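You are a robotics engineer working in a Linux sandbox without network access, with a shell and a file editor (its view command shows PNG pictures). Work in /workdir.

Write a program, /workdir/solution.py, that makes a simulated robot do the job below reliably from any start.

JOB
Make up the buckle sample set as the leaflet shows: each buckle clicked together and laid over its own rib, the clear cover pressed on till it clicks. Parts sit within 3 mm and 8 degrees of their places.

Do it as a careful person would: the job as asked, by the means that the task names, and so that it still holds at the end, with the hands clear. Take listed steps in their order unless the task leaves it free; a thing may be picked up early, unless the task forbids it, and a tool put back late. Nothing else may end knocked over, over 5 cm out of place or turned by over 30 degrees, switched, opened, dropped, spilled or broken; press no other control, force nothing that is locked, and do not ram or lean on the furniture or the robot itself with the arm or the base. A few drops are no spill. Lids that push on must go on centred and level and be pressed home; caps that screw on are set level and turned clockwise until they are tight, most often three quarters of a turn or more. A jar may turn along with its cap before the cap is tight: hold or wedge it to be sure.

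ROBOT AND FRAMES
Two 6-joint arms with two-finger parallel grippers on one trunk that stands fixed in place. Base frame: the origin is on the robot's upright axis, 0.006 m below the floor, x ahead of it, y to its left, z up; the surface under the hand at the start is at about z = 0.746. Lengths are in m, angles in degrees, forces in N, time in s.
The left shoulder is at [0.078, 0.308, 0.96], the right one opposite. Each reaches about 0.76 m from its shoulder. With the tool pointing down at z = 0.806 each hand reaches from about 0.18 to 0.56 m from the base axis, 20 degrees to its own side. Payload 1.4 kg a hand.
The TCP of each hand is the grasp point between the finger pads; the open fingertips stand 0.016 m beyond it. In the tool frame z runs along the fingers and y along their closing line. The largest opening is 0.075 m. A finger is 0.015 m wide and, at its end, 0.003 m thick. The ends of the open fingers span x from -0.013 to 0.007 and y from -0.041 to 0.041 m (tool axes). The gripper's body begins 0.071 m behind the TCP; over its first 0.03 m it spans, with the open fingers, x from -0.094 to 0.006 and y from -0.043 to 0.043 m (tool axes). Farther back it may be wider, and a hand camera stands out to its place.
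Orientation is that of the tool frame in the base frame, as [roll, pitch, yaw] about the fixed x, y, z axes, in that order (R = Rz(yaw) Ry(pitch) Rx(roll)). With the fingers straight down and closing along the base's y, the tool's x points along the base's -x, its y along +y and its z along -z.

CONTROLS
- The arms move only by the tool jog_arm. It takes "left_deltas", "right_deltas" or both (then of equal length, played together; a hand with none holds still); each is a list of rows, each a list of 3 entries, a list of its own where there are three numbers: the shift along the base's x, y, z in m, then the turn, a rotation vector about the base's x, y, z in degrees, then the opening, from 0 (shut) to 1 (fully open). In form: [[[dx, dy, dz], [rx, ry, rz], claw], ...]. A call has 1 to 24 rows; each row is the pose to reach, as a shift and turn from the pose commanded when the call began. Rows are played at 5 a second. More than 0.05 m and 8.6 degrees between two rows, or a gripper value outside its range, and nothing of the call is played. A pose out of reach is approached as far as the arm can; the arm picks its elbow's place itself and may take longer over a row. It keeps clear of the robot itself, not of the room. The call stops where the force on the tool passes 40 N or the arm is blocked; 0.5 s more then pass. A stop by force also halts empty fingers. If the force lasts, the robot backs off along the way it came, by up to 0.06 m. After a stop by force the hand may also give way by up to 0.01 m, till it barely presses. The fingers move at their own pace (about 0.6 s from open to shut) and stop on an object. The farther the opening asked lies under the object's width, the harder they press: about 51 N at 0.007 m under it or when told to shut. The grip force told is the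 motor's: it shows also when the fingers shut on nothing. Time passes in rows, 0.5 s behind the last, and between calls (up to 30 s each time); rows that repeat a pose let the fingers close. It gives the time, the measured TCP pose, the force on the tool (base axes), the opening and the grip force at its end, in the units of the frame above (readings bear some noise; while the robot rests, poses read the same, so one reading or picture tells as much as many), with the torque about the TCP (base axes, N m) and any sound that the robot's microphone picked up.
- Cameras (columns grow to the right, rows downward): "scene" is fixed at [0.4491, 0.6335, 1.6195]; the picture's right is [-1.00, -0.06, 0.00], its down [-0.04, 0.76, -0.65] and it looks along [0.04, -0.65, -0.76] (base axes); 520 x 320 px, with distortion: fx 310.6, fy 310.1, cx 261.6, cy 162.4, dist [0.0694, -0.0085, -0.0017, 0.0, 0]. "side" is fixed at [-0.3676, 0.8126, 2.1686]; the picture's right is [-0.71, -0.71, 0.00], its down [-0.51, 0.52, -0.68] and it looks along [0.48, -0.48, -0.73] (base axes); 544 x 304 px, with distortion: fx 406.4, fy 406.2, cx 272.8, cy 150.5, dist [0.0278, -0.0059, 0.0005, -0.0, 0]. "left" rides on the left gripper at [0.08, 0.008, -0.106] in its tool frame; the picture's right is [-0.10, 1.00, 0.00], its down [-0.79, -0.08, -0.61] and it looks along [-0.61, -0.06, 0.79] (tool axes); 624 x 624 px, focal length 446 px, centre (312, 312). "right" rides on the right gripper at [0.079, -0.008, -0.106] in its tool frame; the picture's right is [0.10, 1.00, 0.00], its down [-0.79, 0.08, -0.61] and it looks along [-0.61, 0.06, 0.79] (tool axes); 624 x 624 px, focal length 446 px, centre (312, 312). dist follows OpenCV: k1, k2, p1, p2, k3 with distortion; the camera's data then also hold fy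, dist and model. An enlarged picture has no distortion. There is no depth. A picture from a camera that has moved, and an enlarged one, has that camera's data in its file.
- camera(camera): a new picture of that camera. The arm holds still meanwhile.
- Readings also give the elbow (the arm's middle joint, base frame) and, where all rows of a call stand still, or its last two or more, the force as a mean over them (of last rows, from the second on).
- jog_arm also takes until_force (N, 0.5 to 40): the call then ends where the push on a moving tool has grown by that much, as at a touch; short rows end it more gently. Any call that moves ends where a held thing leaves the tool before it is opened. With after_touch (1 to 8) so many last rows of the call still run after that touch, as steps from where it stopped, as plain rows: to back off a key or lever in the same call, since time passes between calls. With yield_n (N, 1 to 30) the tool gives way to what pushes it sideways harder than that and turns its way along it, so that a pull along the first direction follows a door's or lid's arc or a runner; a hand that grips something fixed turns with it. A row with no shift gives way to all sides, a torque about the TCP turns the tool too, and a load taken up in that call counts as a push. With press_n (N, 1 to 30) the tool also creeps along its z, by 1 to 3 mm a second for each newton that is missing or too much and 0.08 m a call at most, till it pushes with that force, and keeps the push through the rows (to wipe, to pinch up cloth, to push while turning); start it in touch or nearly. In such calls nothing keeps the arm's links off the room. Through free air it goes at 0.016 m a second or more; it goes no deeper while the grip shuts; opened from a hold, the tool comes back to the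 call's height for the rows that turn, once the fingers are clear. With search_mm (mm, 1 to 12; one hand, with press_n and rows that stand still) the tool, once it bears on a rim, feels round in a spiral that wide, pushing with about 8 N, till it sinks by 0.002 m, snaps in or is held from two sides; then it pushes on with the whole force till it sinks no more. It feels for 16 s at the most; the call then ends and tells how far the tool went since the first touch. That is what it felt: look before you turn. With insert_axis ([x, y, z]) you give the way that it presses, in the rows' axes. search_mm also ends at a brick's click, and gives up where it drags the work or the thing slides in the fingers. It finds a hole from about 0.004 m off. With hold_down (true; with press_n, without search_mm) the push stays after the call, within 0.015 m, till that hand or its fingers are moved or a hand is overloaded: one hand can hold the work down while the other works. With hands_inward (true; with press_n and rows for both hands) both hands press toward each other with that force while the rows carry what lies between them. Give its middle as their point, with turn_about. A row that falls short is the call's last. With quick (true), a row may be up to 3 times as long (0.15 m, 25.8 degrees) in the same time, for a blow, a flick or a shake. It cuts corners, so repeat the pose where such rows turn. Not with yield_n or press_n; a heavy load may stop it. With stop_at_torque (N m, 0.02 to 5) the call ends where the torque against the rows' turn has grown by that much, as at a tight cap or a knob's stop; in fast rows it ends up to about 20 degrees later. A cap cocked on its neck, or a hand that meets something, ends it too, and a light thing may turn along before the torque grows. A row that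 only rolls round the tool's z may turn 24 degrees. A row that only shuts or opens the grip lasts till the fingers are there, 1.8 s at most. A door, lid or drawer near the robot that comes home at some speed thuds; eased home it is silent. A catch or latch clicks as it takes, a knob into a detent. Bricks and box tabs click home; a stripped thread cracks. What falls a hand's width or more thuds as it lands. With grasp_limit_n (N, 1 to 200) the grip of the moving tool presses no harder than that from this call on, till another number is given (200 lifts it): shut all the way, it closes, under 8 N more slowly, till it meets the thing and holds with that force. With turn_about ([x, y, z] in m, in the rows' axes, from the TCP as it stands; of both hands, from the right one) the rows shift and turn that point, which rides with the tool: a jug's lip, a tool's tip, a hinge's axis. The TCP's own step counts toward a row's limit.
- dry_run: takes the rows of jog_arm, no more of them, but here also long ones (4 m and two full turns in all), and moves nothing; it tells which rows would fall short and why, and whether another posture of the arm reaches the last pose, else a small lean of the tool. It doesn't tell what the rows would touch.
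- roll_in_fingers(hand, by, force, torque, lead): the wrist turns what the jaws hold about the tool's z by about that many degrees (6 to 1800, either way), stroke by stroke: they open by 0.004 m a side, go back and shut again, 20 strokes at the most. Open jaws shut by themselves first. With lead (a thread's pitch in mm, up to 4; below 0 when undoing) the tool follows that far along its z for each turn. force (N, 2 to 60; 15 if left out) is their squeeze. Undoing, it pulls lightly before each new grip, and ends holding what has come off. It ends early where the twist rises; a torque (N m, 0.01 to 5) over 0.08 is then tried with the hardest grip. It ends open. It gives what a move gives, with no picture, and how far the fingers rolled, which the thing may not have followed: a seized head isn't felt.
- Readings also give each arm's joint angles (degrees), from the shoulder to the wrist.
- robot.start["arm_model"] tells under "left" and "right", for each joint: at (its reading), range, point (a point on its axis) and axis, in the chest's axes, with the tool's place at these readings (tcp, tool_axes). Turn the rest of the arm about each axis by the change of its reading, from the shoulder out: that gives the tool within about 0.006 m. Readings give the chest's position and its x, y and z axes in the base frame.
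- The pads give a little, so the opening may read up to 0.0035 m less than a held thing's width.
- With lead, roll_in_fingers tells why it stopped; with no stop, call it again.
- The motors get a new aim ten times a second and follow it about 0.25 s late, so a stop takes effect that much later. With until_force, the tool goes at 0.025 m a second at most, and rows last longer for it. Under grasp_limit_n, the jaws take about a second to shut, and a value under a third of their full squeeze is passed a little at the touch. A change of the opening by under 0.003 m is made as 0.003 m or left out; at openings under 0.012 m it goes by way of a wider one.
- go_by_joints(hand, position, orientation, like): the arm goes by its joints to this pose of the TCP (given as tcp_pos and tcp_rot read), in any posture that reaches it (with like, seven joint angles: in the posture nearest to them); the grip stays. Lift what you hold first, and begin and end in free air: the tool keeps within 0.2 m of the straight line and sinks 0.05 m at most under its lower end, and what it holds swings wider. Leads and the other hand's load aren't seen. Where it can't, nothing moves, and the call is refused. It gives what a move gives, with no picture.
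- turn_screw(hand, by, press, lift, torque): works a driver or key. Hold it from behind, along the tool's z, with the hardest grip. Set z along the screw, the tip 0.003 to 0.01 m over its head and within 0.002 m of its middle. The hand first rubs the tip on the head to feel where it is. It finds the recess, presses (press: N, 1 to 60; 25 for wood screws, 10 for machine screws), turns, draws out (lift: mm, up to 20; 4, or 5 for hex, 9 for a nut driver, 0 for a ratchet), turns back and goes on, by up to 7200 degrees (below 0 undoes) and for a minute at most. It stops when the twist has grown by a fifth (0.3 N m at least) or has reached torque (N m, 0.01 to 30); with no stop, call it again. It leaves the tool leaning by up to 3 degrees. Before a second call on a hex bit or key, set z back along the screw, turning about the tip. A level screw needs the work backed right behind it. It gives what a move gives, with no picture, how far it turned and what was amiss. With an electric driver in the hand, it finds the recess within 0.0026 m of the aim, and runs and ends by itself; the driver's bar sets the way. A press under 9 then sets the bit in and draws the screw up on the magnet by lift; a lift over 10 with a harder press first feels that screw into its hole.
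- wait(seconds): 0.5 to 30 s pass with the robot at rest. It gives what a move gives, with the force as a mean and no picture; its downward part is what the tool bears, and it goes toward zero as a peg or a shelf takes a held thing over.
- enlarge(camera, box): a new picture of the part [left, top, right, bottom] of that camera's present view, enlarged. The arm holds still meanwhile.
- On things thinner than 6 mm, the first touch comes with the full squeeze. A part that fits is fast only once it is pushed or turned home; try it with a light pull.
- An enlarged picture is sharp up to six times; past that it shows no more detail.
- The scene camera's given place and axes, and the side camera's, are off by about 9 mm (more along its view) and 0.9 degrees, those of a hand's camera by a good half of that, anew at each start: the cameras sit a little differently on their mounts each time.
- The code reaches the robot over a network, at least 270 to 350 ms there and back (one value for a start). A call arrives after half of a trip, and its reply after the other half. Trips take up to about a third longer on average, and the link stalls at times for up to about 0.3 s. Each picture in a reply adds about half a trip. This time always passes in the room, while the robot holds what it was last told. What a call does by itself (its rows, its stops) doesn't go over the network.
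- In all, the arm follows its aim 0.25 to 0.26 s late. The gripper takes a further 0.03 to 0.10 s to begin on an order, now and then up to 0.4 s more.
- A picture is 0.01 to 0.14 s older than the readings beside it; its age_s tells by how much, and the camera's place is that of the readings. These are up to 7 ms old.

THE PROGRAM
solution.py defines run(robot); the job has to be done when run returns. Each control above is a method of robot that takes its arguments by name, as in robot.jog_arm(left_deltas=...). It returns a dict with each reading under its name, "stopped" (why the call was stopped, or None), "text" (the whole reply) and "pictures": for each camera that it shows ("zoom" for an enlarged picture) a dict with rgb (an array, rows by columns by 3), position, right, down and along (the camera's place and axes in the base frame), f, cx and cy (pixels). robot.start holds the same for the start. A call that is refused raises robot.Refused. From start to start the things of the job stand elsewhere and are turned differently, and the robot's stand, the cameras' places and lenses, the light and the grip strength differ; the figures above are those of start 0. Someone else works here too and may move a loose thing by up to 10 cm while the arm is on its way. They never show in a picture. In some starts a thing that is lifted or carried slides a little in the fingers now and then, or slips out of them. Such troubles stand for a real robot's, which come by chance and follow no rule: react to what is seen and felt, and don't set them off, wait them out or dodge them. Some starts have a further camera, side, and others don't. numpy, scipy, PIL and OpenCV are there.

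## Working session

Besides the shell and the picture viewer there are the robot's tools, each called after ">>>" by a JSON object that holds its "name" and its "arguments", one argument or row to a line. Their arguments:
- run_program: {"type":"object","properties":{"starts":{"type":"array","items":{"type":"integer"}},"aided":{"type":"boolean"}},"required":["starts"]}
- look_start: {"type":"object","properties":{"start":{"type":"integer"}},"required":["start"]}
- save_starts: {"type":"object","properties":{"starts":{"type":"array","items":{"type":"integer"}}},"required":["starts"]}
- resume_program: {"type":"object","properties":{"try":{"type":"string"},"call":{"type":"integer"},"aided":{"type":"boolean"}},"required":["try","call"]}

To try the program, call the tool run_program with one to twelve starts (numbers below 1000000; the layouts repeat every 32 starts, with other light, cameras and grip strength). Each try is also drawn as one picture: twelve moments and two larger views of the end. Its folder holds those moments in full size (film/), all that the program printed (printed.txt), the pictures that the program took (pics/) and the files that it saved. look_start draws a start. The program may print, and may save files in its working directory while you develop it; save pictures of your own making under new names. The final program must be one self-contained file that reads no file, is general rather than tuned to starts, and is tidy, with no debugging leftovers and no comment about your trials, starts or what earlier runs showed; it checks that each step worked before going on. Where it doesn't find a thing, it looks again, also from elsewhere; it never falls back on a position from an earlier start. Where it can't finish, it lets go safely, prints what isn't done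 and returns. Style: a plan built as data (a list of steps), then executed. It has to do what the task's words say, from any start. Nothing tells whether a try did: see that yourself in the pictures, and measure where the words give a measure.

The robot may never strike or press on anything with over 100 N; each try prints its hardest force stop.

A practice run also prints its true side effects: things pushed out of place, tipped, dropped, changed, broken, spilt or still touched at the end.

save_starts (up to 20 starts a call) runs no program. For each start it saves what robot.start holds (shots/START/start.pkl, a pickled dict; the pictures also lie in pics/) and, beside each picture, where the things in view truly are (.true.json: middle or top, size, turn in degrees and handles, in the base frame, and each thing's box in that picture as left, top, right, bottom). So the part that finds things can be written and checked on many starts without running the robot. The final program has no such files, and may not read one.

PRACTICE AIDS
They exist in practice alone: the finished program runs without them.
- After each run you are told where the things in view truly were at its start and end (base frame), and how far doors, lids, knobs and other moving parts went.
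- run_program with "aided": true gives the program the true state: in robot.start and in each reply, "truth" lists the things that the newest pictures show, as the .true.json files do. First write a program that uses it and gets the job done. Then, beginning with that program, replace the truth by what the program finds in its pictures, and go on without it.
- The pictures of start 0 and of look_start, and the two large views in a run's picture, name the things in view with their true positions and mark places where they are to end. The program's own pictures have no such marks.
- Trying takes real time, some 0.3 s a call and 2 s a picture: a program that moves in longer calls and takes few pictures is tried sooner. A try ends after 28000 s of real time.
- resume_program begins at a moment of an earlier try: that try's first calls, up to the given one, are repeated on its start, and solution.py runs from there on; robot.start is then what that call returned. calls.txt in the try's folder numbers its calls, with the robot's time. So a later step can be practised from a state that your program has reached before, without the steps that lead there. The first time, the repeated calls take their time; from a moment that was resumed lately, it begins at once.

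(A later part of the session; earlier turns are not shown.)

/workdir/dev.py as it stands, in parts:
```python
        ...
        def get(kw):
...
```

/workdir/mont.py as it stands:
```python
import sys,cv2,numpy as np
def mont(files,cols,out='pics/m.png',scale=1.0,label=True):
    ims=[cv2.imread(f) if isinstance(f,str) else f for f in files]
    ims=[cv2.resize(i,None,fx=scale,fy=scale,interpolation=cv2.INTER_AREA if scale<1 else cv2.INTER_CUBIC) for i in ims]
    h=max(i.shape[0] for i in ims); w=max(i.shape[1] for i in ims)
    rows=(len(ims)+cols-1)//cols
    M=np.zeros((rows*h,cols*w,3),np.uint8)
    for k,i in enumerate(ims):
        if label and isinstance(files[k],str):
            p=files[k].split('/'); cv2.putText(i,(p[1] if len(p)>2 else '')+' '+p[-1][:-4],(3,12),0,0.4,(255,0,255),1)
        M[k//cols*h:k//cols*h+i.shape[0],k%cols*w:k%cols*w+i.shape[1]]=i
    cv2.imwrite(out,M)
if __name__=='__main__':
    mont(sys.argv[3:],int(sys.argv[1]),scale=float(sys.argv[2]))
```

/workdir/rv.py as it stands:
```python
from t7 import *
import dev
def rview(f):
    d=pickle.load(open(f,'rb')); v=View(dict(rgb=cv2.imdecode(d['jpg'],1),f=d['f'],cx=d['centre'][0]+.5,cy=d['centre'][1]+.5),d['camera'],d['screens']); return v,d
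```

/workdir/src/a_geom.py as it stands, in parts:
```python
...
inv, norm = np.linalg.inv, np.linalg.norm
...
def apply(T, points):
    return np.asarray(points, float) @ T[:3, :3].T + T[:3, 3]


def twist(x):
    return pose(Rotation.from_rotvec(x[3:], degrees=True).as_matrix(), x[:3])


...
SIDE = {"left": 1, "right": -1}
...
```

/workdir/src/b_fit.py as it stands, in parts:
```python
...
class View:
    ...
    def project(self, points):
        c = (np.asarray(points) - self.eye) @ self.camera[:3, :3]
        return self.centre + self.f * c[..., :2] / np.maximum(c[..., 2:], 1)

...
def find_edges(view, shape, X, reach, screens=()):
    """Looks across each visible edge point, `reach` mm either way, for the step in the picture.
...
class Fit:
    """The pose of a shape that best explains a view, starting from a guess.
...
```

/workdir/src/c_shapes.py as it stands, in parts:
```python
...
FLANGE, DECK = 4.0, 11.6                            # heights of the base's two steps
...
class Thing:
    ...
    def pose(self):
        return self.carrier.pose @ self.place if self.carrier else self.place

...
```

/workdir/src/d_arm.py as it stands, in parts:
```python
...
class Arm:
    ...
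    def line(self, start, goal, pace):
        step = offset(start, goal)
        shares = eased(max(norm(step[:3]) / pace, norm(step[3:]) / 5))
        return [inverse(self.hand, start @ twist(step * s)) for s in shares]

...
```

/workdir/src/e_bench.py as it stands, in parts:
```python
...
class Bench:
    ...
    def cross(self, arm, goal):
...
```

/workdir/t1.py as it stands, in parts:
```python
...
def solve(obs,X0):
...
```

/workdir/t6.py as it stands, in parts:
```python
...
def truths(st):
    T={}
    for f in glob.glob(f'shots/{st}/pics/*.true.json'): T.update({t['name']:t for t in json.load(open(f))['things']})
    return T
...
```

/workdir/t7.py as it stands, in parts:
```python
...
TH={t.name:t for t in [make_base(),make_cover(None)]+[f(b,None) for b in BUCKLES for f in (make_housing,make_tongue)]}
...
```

View /workdir/pics/m.png

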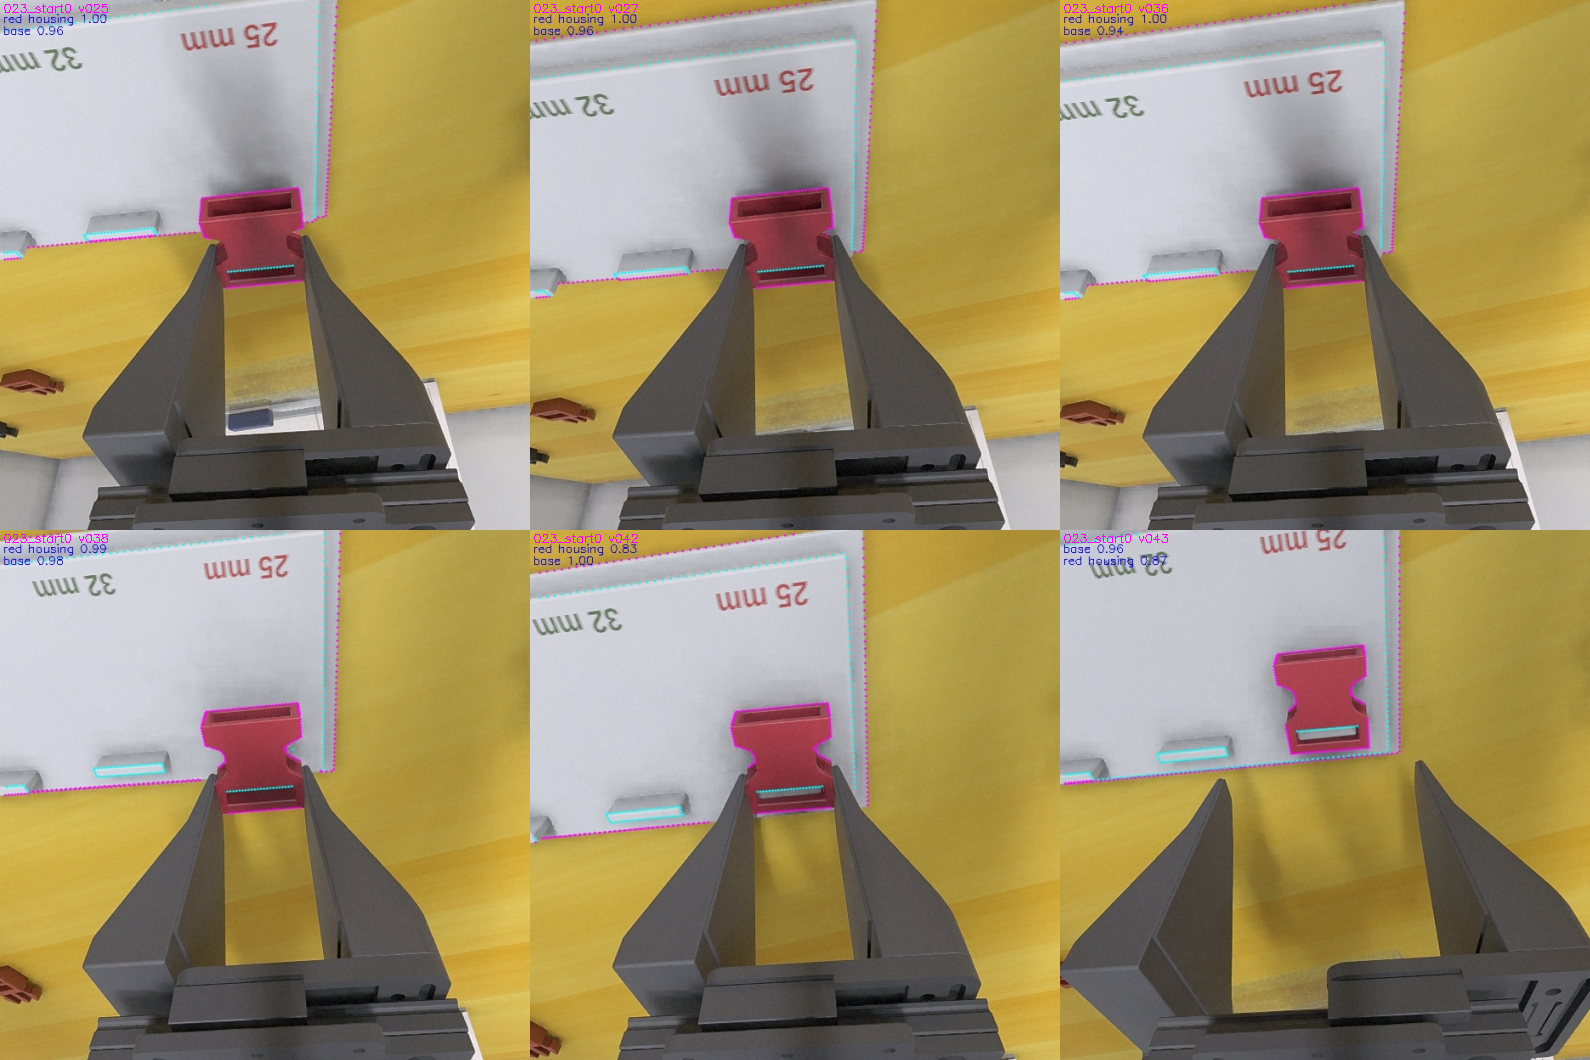

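```bash
cd /workdir && python3 mont.py 3 0.85 runs/024_start3/v050.jpg runs/024_start3/v052.jpg runs/024_start3/v055.jpg runs/024_start3/v057.jpg runs/024_start3/v083.jpg runs/024_start3/v084.jpg; sed -n 80,200p runs/024_start3/printed.txt | cut -c1-200 | grep -v search; grep -E "watch|locate" runs/023_start3/printed.txt | cut -c1-200
```

```text
[295  675]     red tongue seat[ 0.  26.1 -0.  -0.  -0.   0. ]
[295  675]     green tongue seat[ 12.03  -2.18 -11.92  -0.15  -0.85   1.85]
[295  675]     black tongue [ 643.9 -429.6   -1.3  -98.2    1.2]
[295  675]     cover [654.2   6.6  -2.3  79.5   1.2]
[295  675] STEP line up the green tongue cpu 34
[295  675]   choose green tongue ('left', 'yaw', 90, 'x', 0, 'tilt', 0, 65, None)
[297  682]   locate l v091 base:0.80/246 green tongue:0.73/247 seat[ 1.86 -1.7  -0.    0.    0.    1.6 ]
[299  690]   land [ 0.16 -0.57  1.15] [-0.15 -0.13  0.12] F [-0.2 -0.7  0. ]
[300  692]    grip 40.3
[300  692]   take width 40.3 41
[302  695]   watch v092 green tongue:0.88/128 base:0.74/269 seat[ 3.25  4.81 10.4   2.03  0.08  0.53] B [ 335.2   20.8    0.  -103.2    0.1]
[304  698]   watch v093 green tongue:0.88/137 base:0.76/267 seat[2.93 4.09 8.78 2.06 0.66 0.72] B [ 335.    20.9   -0.7 -103.2    0.2]
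[306  702]   watch v094 green tongue:0.87/134 base:0.77/270 seat[3.05 4.09 8.78 2.12 0.74 0.71] B [ 335.2   20.8   -0.3 -103.2    0.3]
[310  709]   watch v095 green tongue:0.92/133 base:0.76/264 seat[ 5.23  2.26  9.15  1.31 -0.62  0.35] B [ 338.2   22.2    0.  -103.4    0.3]
[313  715]   watch v096 green tongue:0.88/138 base:0.78/271 seat[ 3.45  4.47  8.93  1.71  0.03 -0.16] B [ 337.7   22.5   -0.2 -103.5    0.5]
[315  718]   watch v097 green tongue:0.86/136 base:0.79/270 seat[ 3.48  4.41  8.72  1.75  0.18 -0.09] B [ 337.9   22.4   -0.6 -103.6    0.5]
[317  722]   watch v098 green tongue:0.87/135 base:0.79/272 seat[ 3.46  4.39  8.74  1.72  0.19 -0.11] B [ 337.9   22.4   -0.1 -103.5    0.6]
[319  725]   watch v099 green tongue:0.86/138 base:0.79/270 seat[ 3.57  4.35  8.75  1.74  0.29 -0.05] B [ 338.    22.6   -0.7 -103.6    0.6]
line up the green tongue: the green tongue does not go into its seat
[321  730]    grip 40.3
[325  742] STEP line up the green tongue cpu 39
[325  742]   choose green tongue ('left', 'yaw', 90, 'x', 0, 'tilt', 0, 65, None)
[327  744]   locate l v100 green tongue:0.80/271 [ 349.6  181.1   -1.1 -105.     0.1]
[329  751]   land [-2.93  2.58 -0.3 ] [-0.06  0.59 -0.33] F [-0.5 -0.2 -0.2]
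[330  753]    grip 40.0
[330  753]   take width 40.0 41
[332  757]   watch v101 green tongue:0.96/113 base:0.76/268 seat[ 3.41  4.07 13.27  2.36 -0.22  0.5 ] B [ 338.3   22.2   -0.3 -103.5    0.6]
[335  763]   watch v102 green tongue:0.99/92 base:0.78/276 seat[ 4.21  7.64 12.85  3.16 -0.17  0.02] B [ 338.3   22.2    0.1 -103.5    0.6]
[337  766]   watch v103 green tongue:0.98/92 base:0.77/271 seat[ 4.34  6.08 13.16  2.9  -0.12  0.21] B [ 338.4   22.4   -0.1 -103.5    0.6]
[339  770]   watch v104 green tongue:0.95/96 base:0.79/274 seat[ 4.77  7.25 12.99  3.02 -0.1  -0.34] B [ 338.1   22.5   -0.  -103.5    0.7]
[341  774]   watch v105 green tongue:0.87/124 base:0.78/269 seat[ 3.69  5.07  8.7   2.3   0.18 -0.38] B [ 338.1   22.6   -0.7 -103.6    0.8]
[343  777]   watch v106 green tongue:0.89/122 base:0.78/268 seat[ 3.73  5.11  8.7   2.28  0.23 -0.3 ] B [ 338.4   22.9   -0.2 -103.6    0.9]
[346  783]   watch v107 green tongue:0.85/121 base:0.77/268 seat[ 3.86  5.09  9.08  1.76 -0.38 -0.3 ] B [ 339.1   23.6   -0.2 -103.6    0.9]
[348  786]   watch v108 green tongue:0.84/122 base:0.78/269 seat[ 3.23  5.36  9.1   1.85 -0.16 -0.3 ] B [ 339.    23.5   -0.1 -103.7    0.9]
[350  790]   watch v109 green tongue:0.84/122 base:0.78/269 seat[ 3.26  5.32  9.12  1.77 -0.24 -0.31] B [ 339.    23.7   -0.7 -103.7    0.9]
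[352  793]   watch v110 green tongue:0.86/118 base:0.78/269 seat[ 3.2   5.29  9.15  1.83 -0.3  -0.25] B [ 339.3   23.5   -0.1 -103.7    1. ]
[354  797]   watch v111 green tongue:0.92/73 base:0.73/288 seat[ 3.94 12.17  5.84 -5.08 -0.22  0.07] B [ 339.1   23.6   -0.8 -103.7    0.9]
line up the green tongue: the green tongue does not go into its seat
[356  802]    grip 40.0
Not done: line up the green tongue; push the green tongue in; click the green buckle shut; line up the black tongue; push the black tongue in; click the black buckle shut; lay the cover on; press the 
[360  815] END real 586 cpu 46
[ 41   93]   locate l base v023 base:0.92/399 [372.4 -19.4  -0.4 -72.4   0.2]
[ 52  123]   locate l red housing v024 red housing:0.98/161 [516.7  70.2  -2.4 -77.1   0.5]
[ 58  139]   watch v025 red housing:1.00/126 base:0.98/171 seat[ 3.05  6.34 21.54  1.75 -0.58  1.34] B [ 348.3   17.5   -1.1 -104.3    0.3]
[ 62  146]   watch v026 red housing:1.00/126 base:0.99/175 seat[ 2.6   5.93 21.75  1.6  -0.55  0.49] B [ 348.9   17.8   -1.3 -104.2    0.4]
[ 64  149]   watch v027 red housing:0.99/126 base:1.00/175 seat[ 2.32  6.4  22.03  1.68 -0.44  0.15] B [ 349.1   17.8   -1.6 -104.2    0.4]
[ 66  154]   watch v028 red housing:0.83/126 base:0.93/182 seat[-0.76  0.58  1.02 -1.59  0.65 -1.3 ] B [ 345.1   19.6   -1.9 -102.8    0.5]
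[ 70  161]   locate l red housing v029 base:1.00/216 red housing:0.87/160 seat[-0.71  0.41  0.47 -0.95  0.32 -1.17]
[ 72  165]   locate l green housing v030 green housing:0.96/171 [ 457.8  180.1   -2.7 -124.9    0.5]
[ 79  183]   watch v031 green housing:1.00/155 base:0.88/272 seat[ 2.01  6.62 23.75  1.4  -1.11  0.05] B [ 344.6   19.4   -0.9 -103.     0.4]
[ 82  188]   watch v032 green housing:1.00/155 base:0.90/272 seat[ 2.94  6.19 23.79  1.51 -1.37  0.44] B [ 345.    19.4   -0.6 -102.8    0.5]
[ 84  192]   watch v033 green housing:0.79/155 base:0.86/147 seat[-0.22 -0.15  1.13 -1.63  0.18 -0.14] B [ 339.7   22.7   -0.9 -102.2    0.4]
[ 88  200]   locate l green housing v034 base:0.93/271 green housing:0.73/179 seat[-0.8  -0.5   2.19  0.95  1.9   0.43]
[ 90  207]   locate l black housing v035 black housing:1.00/188 [668.6 230.   -1.9 -75.6   0.6]
[103  246]   locate r black housing v036 black housing:0.96/198 [ 440.6  -25.6   -2.3 -100.8    0.6]
[110  264]   watch v037 black housing:0.98/177 base:0.96/81 seat[-4.2   1.77 25.97  0.37  2.01 -0.62] B [ 339.7   22.    -0.4 -102.     0.4]
[115  273]   watch v038 black housing:0.98/177 base:0.91/87 seat[-4.73  4.81 24.6   1.02  2.14 -0.72] B [ 339.5   22.    -0.1 -102.     0.3]
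[117  278]   watch v039 black housing:0.81/176 base:0.95/65 seat[ 1.04 -0.58  0.94 -1.5  -0.65  0.8 ] B [ 335.9   18.    -0.1 -103.5    0.2]
[121  286]   locate r black housing v040 base:0.97/92 black housing:0.79/205 seat[ 1.09  0.29  0.08 -0.88 -0.09  0.84]
[123  292]   locate r red tongue v041 red tongue:0.86/241 [ 444.6 -387.6   -1.1  -84.8    0.6]
[132  315]   watch v042 red tongue:0.96/111 base:0.74/125 seat[-3.5   2.17 14.56  0.56  0.92 -0.43] B [ 335.4   20.1    0.5 -103.5    0.3]
[137  325]   watch v043 red tongue:0.96/116 base:0.89/123 seat[-5.77  2.04 13.71  0.46  1.25 -0.06] B [ 335.6   20.2    1.  -103.5    0.4]
[139  329]   watch v044 red tongue:0.83/154 base:0.65/109 seat[-0.32 -0.24  1.91 -0.03  0.04  0.14] B [ 335.    19.3    0.6 -103.7    0. ]
[143  337]   locate r red tongue v045 base:0.97/160 red tongue:0.81/225 seat[-0.46  0.02 -1.58 -0.25 -0.15 -1.97]
[146  345]   locate r red tongue v046 base:0.97/59 red tongue:0.94/232 seat[-0.98 -1.69 -0.62  0.21 -0.67 -2.11]
[157  376]   locate l red tongue v047 base:0.98/339 red tongue:0.93/123 seat[ 1.79 23.52 -2.08  0.28 -0.2  -1.33]
[159  383]   locate l red tongue v048 base:0.99/239 red tongue:1.00/104 seat[-0.04 25.73 -1.88  0.36  0.11 -1.49]
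[164  394]   watch v049 red tongue:0.85/60 base:0.86/145 seat[ 1.11 14.06 11.27  1.68 -0.65 -0.1 ] B [ 335.4   20.6    0.6 -103.6    0. ]
[175  417]   watch v050 red tongue:0.91/74 base:0.85/150 seat[ 3.58  9.72  5.26 -4.19 -0.71 -0.36] B [ 334.9   20.8    0.6 -103.6    0.1]
[186  444]   watch v051 red tongue:0.87/62 base:0.77/145 seat[ 1.63  5.46  8.44 -0.29 -0.41 -0.14] B [ 335.3   20.3    1.1 -103.4    0.1]
[197  466]   watch v052 red tongue:0.87/76 base:0.79/145 seat[ 2.3   5.32  8.35 -0.51 -0.87  0.28] B [ 335.3   20.6    1.  -103.4    0.1]
[208  487]   watch v053 red tongue:0.90/70 base:0.77/144 seat[ 1.98  5.81  7.91 -0.44 -0.86  0.15] B [ 335.    20.7    1.2 -103.5    0.1]
[219  509]   watch v054 red tongue:0.87/77 base:0.92/125 seat[ 1.42  5.09  8.19 -0.21 -0.43 -0.13] B [ 334.8   20.7    1.1 -103.5    0.2]
[230  531]   watch v055 red tongue:0.88/76 base:0.90/126 seat[ 1.77  5.11  8.01 -0.2  -0.86  0.13] B [ 334.8   20.6    1.3 -103.5    0.2]
[237  545]   watch v056 red tongue:0.55/88 base:0.81/100 seat[-0.9   8.48  4.25 10.41  0.2   0.03] B [ 334.1   20.8    1.6 -103.3    0.2]
[239  548]   watch v057 red tongue:0.85/60 base:0.75/131 seat[ 1.26 12.07 11.81 12.1  -0.21  0.08] B [ 334.2   21.1    1.7 -103.4    0.2]
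[242  554]   watch v058 red tongue:0.65/72 base:0.93/126 seat[ 3.16 11.9  20.    5.02 -0.64  0.83] B [ 334.5   21.     0.2 -104.1    0.3]
[249  570]   watch v059 red tongue:0.64/103 base:0.84/90 seat[ 1.45  3.59 14.31  6.57 -0.36  0.08] B [ 334.2   20.9    0.3 -104.     0.3]
[260  598]   watch v060 red tongue:0.76/75 base:0.76/113 seat[ 3.64 11.35 11.73  8.37 -2.64 -0.13] B [ 334.1   21.4    0.2 -104.     0.3]
[271  625]   watch v061 red tongue:0.70/73 base:0.89/129 seat[ 4.09 12.4  23.67  7.44 -2.19 -0.08] B [ 334.4   21.4    0.2 -104.     0.3]
[282  653]   watch v062 red tongue:0.73/71 base:0.77/116 seat[ 2.42  9.09 25.12 23.33 -1.47  0.02] B [ 333.5   21.9    0.  -103.9    0.2]
[293  684]   watch v063 red tongue:0.37/120 seat[  2.16 -22.81  18.07  -8.79  -0.32   2.07] B [ 333.5   21.9    0.  -103.9    0.2]
    self.watch(arm)
  File "solution.py", line 1309, in watch
```

View /workdir/pics/m.png

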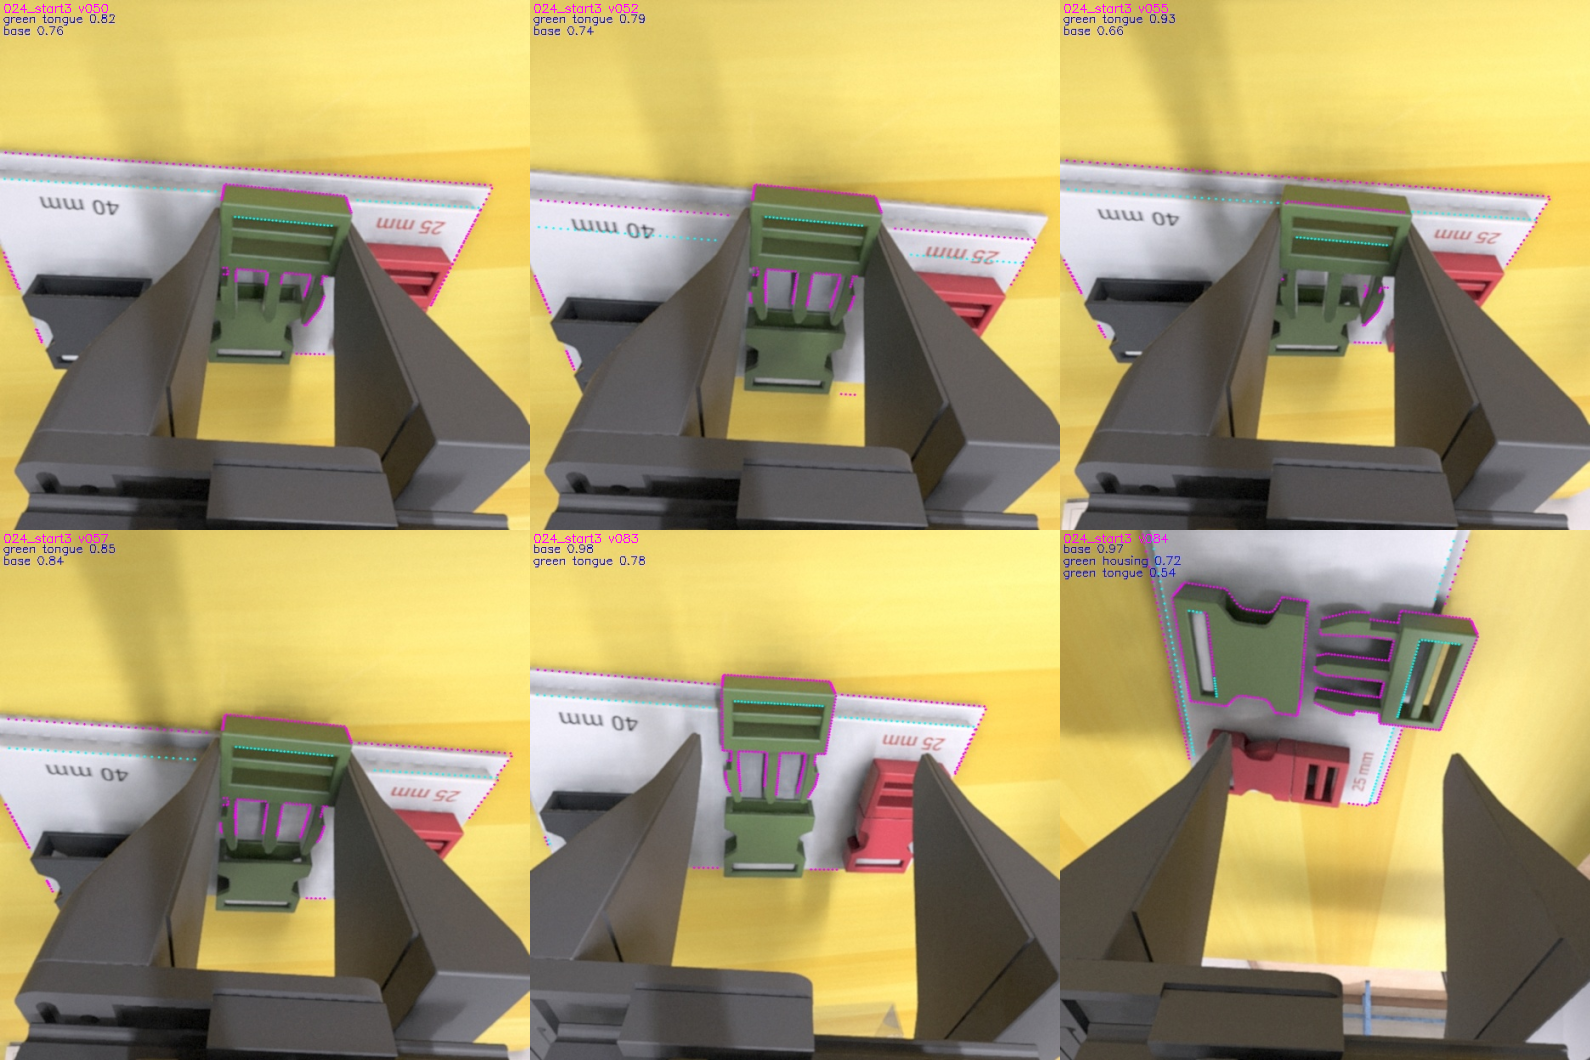

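```bash
cd /workdir && cat > t14.py <<'E'
from rv import *
import sys
def erosion(v,S,X,scr):
    for i in range(3):
        e=find_edges(v,S,X,1.5,scr)
        if e is None: return np.nan
        P,o,d,c,s,ol=e; A=np.hstack([o,np.radians(np.cross(P,o)),(ol/s)[:,None]]); x=np.zeros(7)
        for k in range(4):
            w=np.minimum(c/np.median(c),1)**2*ol/(1+((d-A@x)*s/1.0)**2)**2
            x=np.linalg.solve(A.T@(A*w[:,None])+np.diag([.01]*3+[.05]*3+[.001]),A.T@(w*d))
        X=X@twist(x[:6])
    return x[6]
R={}
for f in sorted(glob.glob('runs/02[1-4]*/v*.pkl')):
    v,d=rview(f); st=d['state']
    hand=min(st['arms'],key=lambda h:norm(st['arms'][h][0][:3,3]-v.eye)) if v.eye[2]<1200 else 'room'
    for n,X,scr,sc in d['fits']:
        if sc<.7 or n in('?','cover','base'): continue
        S=TH[n].shape; F=Fit(v,S,X,(10,10,10,3,3,10),(2,1,1),scr)
        car=st['things'].get(n,(0,None))[1]
        R.setdefault((f.split('/')[1][4:],hand,n,'held' if car in SIDE else str(car)),[]).append((erosion(v,S,F.pose,scr),F.pose[2,3]-st['z']-(DECK if car=='base' else 0),F.score))
for k in sorted(R): print(*k,len(R[k]),np.median(R[k],0))
E
python3 t14.py
```

```text
start0 left green housing None 1 [-0.48 -3.12  1.  ]
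start0 left red housing None 2 [0.13 0.55 0.99]
start0 left red housing base 1 [-0.26 -0.68  0.87]
start0 left red housing held 17 [ 0.38 32.08  1.  ]
start0 room black housing None 2 [ 0.02 -9.97  0.89]
start0 room black tongue None 2 [-0.07 -1.83  0.86]
start0 room green housing None 2 [-0.12 -7.4   0.87]
start0 room green tongue None 2 [-0.12 -3.54  0.93]
start0 room red housing None 2 [-0.09 -3.85  0.87]
start0 room red tongue None 2 [-0.38 -3.06  0.74]
start3 left black housing None 1 [ 0.15 -1.89  1.  ]
start3 left green housing None 1 [-0.36 -2.53  0.96]
start3 left green housing base 1 [0.49 0.99 0.65]
start3 left green housing held 3 [-0.51 34.56  1.  ]
start3 left green tongue None 1 [-0.42 -2.9   0.8 ]
start3 left green tongue base 1 [-0.72 -0.39  0.73]
start3 left green tongue held 19 [-0.11 20.24  0.87]
start3 left red housing None 1 [ 0.04 -2.24  0.97]
start3 left red housing base 2 [ 0.04 -1.31  0.91]
start3 left red housing held 4 [-0.28 32.28  1.  ]
start3 left red tongue base 3 [ 0.06 -2.15  0.99]
start3 left red tongue held 10 [ 0.49 21.04  0.87]
start3 right black housing None 1 [-0.1  -2.04  0.96]
start3 right black housing base 1 [-0.81 -0.26  0.78]
start3 right black housing held 3 [-0.75 35.84  0.98]
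start3 right green housing base 1 [-0.33  0.52  0.72]
start3 right green tongue None 3 [-0.45 -1.24  0.84]
start3 right green tongue base 1 [ 0.09 -0.27  0.78]
start3 right green tongue held 30 [-0.19 23.69  0.84]
start3 right red tongue None 1 [ 0.05 -1.04  0.87]
start3 right red tongue base 2 [-0.32 -0.25  0.85]
start3 right red tongue held 3 [-0.06 26.85  0.96]
start3 room black housing None 2 [  0.2  -10.57   0.94]
start3 room black tongue None 2 [-0.28 -4.26  0.9 ]
start3 room green housing None 2 [-0.04 -9.8   0.87]
start3 room green tongue None 2 [-0.1 -3.7  0.9]
start3 room green tongue base 1 [  0.04 -11.4    0.82]
start3 room red housing None 2 [-0.07 -5.78  0.91]
start3 room red tongue None 2 [-0.3  -2.33  0.89]
```

```bash
cd /workdir && python3 - <<'E'
from t6 import *
for st in (0,3,7,12,20):
    print(st,[(n[:9],t['size']) for n,t in sorted(truths(st).items())])
print(truths(0)['red buckle housing'])
E
cat c6.py | head -70; grep -h "take width" runs/02*/printed.txt | sort | uniq -c | cut -c20-
```

```text
0 [('black buc', [0.049, 0.015, 0.049]), ('black buc', [0.049, 0.015, 0.059]), ('clear sam', [0.199, 0.103, 0.047]), ('green buc', [0.041, 0.013, 0.044]), ('green buc', [0.041, 0.013, 0.054]), ('grey samp', [0.204, 0.108, 0.025]), ('red buckl', [0.034, 0.012, 0.04]), ('red buckl', [0.034, 0.012, 0.05])]
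3 [('black buc', [0.049, 0.015, 0.049]), ('black buc', [0.049, 0.015, 0.059]), ('clear sam', [0.199, 0.103, 0.047]), ('green buc', [0.041, 0.013, 0.044]), ('green buc', [0.041, 0.013, 0.054]), ('grey samp', [0.204, 0.108, 0.025]), ('red buckl', [0.034, 0.012, 0.04]), ('red buckl', [0.034, 0.012, 0.05])]
7 [('black buc', [0.049, 0.015, 0.049]), ('black buc', [0.049, 0.015, 0.059]), ('clear sam', [0.199, 0.103, 0.047]), ('green buc', [0.041, 0.013, 0.044]), ('green buc', [0.041, 0.013, 0.054]), ('grey samp', [0.204, 0.108, 0.025]), ('red buckl', [0.034, 0.012, 0.04]), ('red buckl', [0.034, 0.012, 0.05])]
12 [('black buc', [0.049, 0.015, 0.049]), ('black buc', [0.049, 0.015, 0.059]), ('clear sam', [0.199, 0.103, 0.047]), ('green buc', [0.041, 0.013, 0.044]), ('green buc', [0.041, 0.013, 0.054]), ('grey samp', [0.204, 0.108, 0.025]), ('red buckl', [0.034, 0.012, 0.04]), ('red buckl', [0.034, 0.012, 0.05])]
20 [('black buc', [0.049, 0.015, 0.049]), ('black buc', [0.049, 0.015, 0.059]), ('clear sam', [0.199, 0.103, 0.047]), ('green buc', [0.041, 0.013, 0.044]), ('green buc', [0.041, 0.013, 0.054]), ('grey samp', [0.204, 0.108, 0.025]), ('red buckl', [0.034, 0.012, 0.04]), ('red buckl', [0.034, 0.012, 0.05])]
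{'name': 'red buckle housing', 'centre': [0.555, 0.142, 0.752], 'size': [0.034, 0.012, 0.04], 'yaw': -71.0, 'tilt': 90, 'foot_top_z': [0.746, 0.758], 'box': [44, 390, 93, 427]}
from c3 import *
import c4,inspect
TONE=dict(red=(-0.3,1,0),green=(1,-0.3,0),black=(0.5,0.5,-0.3))
DIM=dict(red=(25,12,40),green=(32,13,44),black=(40,15,49))
def housing(c,W,H,L,a,b,d,ca,cb,s0,s1,sw,r=0.6):
    S=Shape(1.2); t=TONE[c]; e=W/2; n=e-d
    side=[(e,0),(e,a),(n+.7,a+ca-.5),(n,a+ca+1.5),(n,b-cb-1.5),(n+.9,b-cb+.7),(e,b),(e,L)]
    out=side+mirrored(side)
    S.rim(out,H,1,t,r); S.rim(out,0,-1,t,r); S.posts(rect(-e,e,0,L),0,H,t,r)
    S.rim(rect(-sw/2,sw/2,L-s0,L-s1)[::-1],H,1,t,0.3,1)
    S.solids=[prism(p+mirrored(p),0,H) for p in (side[:3],[(n,a),(n,b)],side[5:7]+[(e,L-s0)],[(e,L-s1),(e,L)])]+[prism(rect(s*sw/2,s*e,b,L),0,H) for s in (1,-1)]
    return S
def tongue(c,W,H,L,B,zp,po,pi,bo,by,ky,kx,to,ti,m,my,w0,w1,r=0.8):
    S=Shape(1.2); t=TONE[c]; e=W/2
    S.box(rect(-e,e,-B,0),0,H,t,r); S.rim(rect(-e+4,e-4,-B+w0,-w1)[::-1],H,1,t,0.5,1)
    pr=[(e-po,0),(e-po,by),(e-bo,by),(e-kx,ky),(e-to,L-.7),(e-ti,L-1),(e-pi,by),(e-pi,0)]
    mid=[(m,0),(m,L-my),(1,L)]; mid+=mirrored(mid)
    S.solids=[prism(rect(-e,e,-B,0),0,H)]
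    for p in (pr,mirrored(pr),mid):
        S.rim(p,H-zp,1,t,0.2,closed=False); S.rim(p,zp,-1,t,0.2,closed=False)
    for p in (pr[2:7],rect(e-pi,e-po,-1,by+1)): S.solids+=[prism(p,zp,H-zp),prism(mirrored(p),zp,H-zp)]
    S.solids.append(prism(mid,zp,H-zp))
    return S
def cover(cx=99.5,cy=51.5,h=32,r=2,kx=23,ky=7,k0=32,k1=47,kr=1.5,ox=0,oy=0):
    S=Shape(3); S.box(rect(-cx,cx,-cy,cy),0,h,(0.3,0.3,-1),r)
    return S if S.solids.append(prism(rect(-cx,cx,-cy,cy),0,h)) else S
def knob(kx=23,ky=7,k0=32,k1=47,kr=1.5,ox=0,oy=0):
    S=Shape(1); R=rect(-kx+ox,kx+ox,-ky+oy,ky+oy); S.box(R,k0,k1,(1,0,-0.3),kr); S.solids=[prism(R,k0,k1)]; return S
def init(v,S,X):
    return max((Fit(v,S,X@shift(a,b),(20,20,8,3,3,5),(12,8,5,3,2,1),prior=X) for a in (-12,0,12) for b in (-12,0,12)),key=lambda f:f.score)
if __name__=='__main__':
  items=[]
  bp=dict(zf=4,dx=95.75,dy=47.7,zd=11.6,r=0,z0=21.6,z1=22.6,z2=24.7,t=4.7,x0=-69.1,x1=-8.6,x2=60.45,y0=27.95,y1=31.95,y2=36.95,cut=.7,rr=.1)
  B=c4.base(**bp)
  for st in (1,3):
    for s,v in views('005',st,['base']):
        X=truepose(s['truth']['grey sample base']); F=init(v,B,X)
        if F.score>0.85: items.append([v,F.pose,(),{},X])
  bp=calibrate(c4.base,bp,items,[k for k in bp if k not in('zf','r','rr')],reach=(1,1)); print(len(items))
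  for x0 in (bp['x0'],bp['x1'],bp['x2']):
    A=[];b=[]
    for v,X,*_ in items:
        c=c4.ink(v,X,x0,-39.7,bp['zd'])
        if c is None: continue
        c,k=c; d=c-apply(inv(X),v.eye); d=d/d[2]; A+=[[1,0,-d[0]],[0,1,-d[1]]]; b+=list(c[:2])
    x=np.linalg.lstsq(A,b,rcond=None)[0]; r=(np.array(A)@x-b).reshape(-1,2); print(x,r.std(0),np.median(np.abs(r),0),np.abs(r).max(0),len(r))
  ims=[]
  for kind in ('housing','tongue'):
    for c,(w,H,L) in DIM.items():
        name=f'{c} buckle {kind}'; k=(L-40)/9
        if kind=='housing': f=housing; p=dict(W=w+9,H=H,L=L,a=7.8+2.7*k,b=L-14.8,d=6,ca=3+1.2*k,cb=4+1.3*k,s0=11.1,s1=4.5,sw=w+1,r=.6)
        else: f=tongue; p=dict(W=w+9,H=H,L=L-15.6,B=25.6,zp=2.5,po=3.4,pi=6.4,bo=1.1,by=9+3*k,ky=14.4+5*k,kx=1.45,to=5.2,ti=7.2,m=2.5,my=4,w0=4.7,w1=6.4,r=.8)
        items=[]
        for s,v in views('008',7,[name]):
            X=truepose(s['truth'][name])@shift(y=-L/2 if kind=='housing' else 25.6-(L+10)/2); F=init(v,f(c,**p),X)
            if F.score>.5: items.append([v,F.pose,(),dict(c=c),X])
        print(name,len(items)); p=calibrate(f,p,items,[k for k in p if k not in ('W',)],reach=(1.5,.7),sp=(15,15,10,3,3,4)); ims.append(draw(items[0][0],f(c,**p),items[0][1]))
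  items=[]
  for s,v in views('008',7,['clear sample cover','full clear sample cover']):
    if v.f>1000: continue
    X=truepose(s['truth']['clear sample cover']); items.append([v,init(v,cover(),X).pose,(),{},X])
  p=calibrate(cover,dict(cy=51.5,h=32,r=2),items,['cy','h','r'],reach=(3,1),rounds=10,sp=(15,15,10,3,3,4))
  it2=[[v,X,(),{},X] for v,X,*_ in items]
  p2=calibrate(knob,dict(kx=23,ky=7,k0=32,k1=47,kr=1.5,ox=0,oy=0),it2,['kx','ky','k0','k1','kr','ox','oy'],reach=(4,1),rounds=10,sp=[.002]*6)
  for i in (0,2): ims.append(draw(items[i][0],knob(**p2),items[i][1],img=draw(items[i][0],cover(**p),items[i][1])))
  mont.mont(ims,4,scale=0.75)
  take width 4.4 4.7
  take width 31.1 31.3
  take width 4.4 4.7
  take width 31.1 31.3
  take width 33.3 34
  take width 33.3 34
  take width 40.0 41
  take width 48.1 49
  take width 33.3 34
  take width 48.1 49
  take width 33.3 34
  take width 33.3 34
  take width 40.3 41
  take width 40.0 41
  take width 40.0 41
  take width 40.3 41
  take width 40.0 41
```

```bash
cd /workdir && cat > t15.py <<'E'
from rv import *
ims=[]
for f,box in (('runs/024_start3/v052.pkl',(0,170,260,330)),('runs/023_start3/v044.pkl',(0,170,260,330)),('runs/024_start3/v084.pkl',(110,40,370,200)),('runs/024_start3/v084.pkl',(260,80,520,240))):
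    v,d=rview(f); img=None
    for n,X,scr,sc in d['fits']:
        if n=='base': X=Fit(v,TH[n].shape,d['state']['things'][n][0],(8,8,3,.7,.7,4),(3,2,1,1),scr).pose
        S=TH[n].shape; P,o,dd,c,s,ol=find_edges(v,S,X,2.0,scr)
        if img is None: img=cv2.resize(v.rgb[...,::-1].astype(np.uint8),None,fx=3,fy=3,interpolation=cv2.INTER_CUBIC)
        hit=(np.abs(dd)<np.maximum(.5,.9/s))&(c>.025*(1+S.hue*ol)); print(n,hit.mean(),hit[ol].mean(),np.percentile(c[ol],[10,50,90]),np.percentile(c[~ol],[10,50,90]))
        for p,q,h in zip(v.project(apply(X,P)),v.project(apply(X,P+o*dd[:,None])),hit):
            cv2.circle(img,tuple(int(a) for a in (p+.5)*3),1,(0,255,0) if h else (255,0,255),-1)
            if not h: cv2.line(img,tuple(int(a) for a in (p+.5)*3),tuple(int(a) for a in (q+.5)*3),(255,0,0))
    ims.append(img[box[1]*3:box[3]*3,box[0]*3:box[2]*3].copy())
mont.mont(ims,2)
E
python3 t15.py
```

```text
green tongue 0.7877094972067039 0.75 [0.11 0.26 0.39] [0.29 0.31 0.35]
base 0.6209150326797386 0.9223300970873787 [0.18 0.23 0.3 ] [0.15 0.18 0.2 ]
red tongue 0.8311688311688312 0.8 [0.82 1.03 1.17] [0.07 0.21 0.23]
base 0.6422018348623854 0.9855072463768116 [0.19 0.22 0.28] [0.01 0.18 0.19]
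base 0.9736842105263158 1.0 [0.21 0.23 0.27] [0.08 0.13 0.26]
green housing 0.7213930348258707 0.7248677248677249 [0.11 0.19 0.25] [0.01 0.07 0.32]
green tongue 0.541095890410959 0.503968253968254 [0.04 0.14 0.57] [0.04 0.4  0.65]
base 0.9736842105263158 1.0 [0.21 0.23 0.27] [0.08 0.13 0.26]
green housing 0.7213930348258707 0.7248677248677249 [0.11 0.19 0.25] [0.01 0.07 0.32]
green tongue 0.541095890410959 0.503968253968254 [0.04 0.14 0.57] [0.04 0.4  0.65]
```

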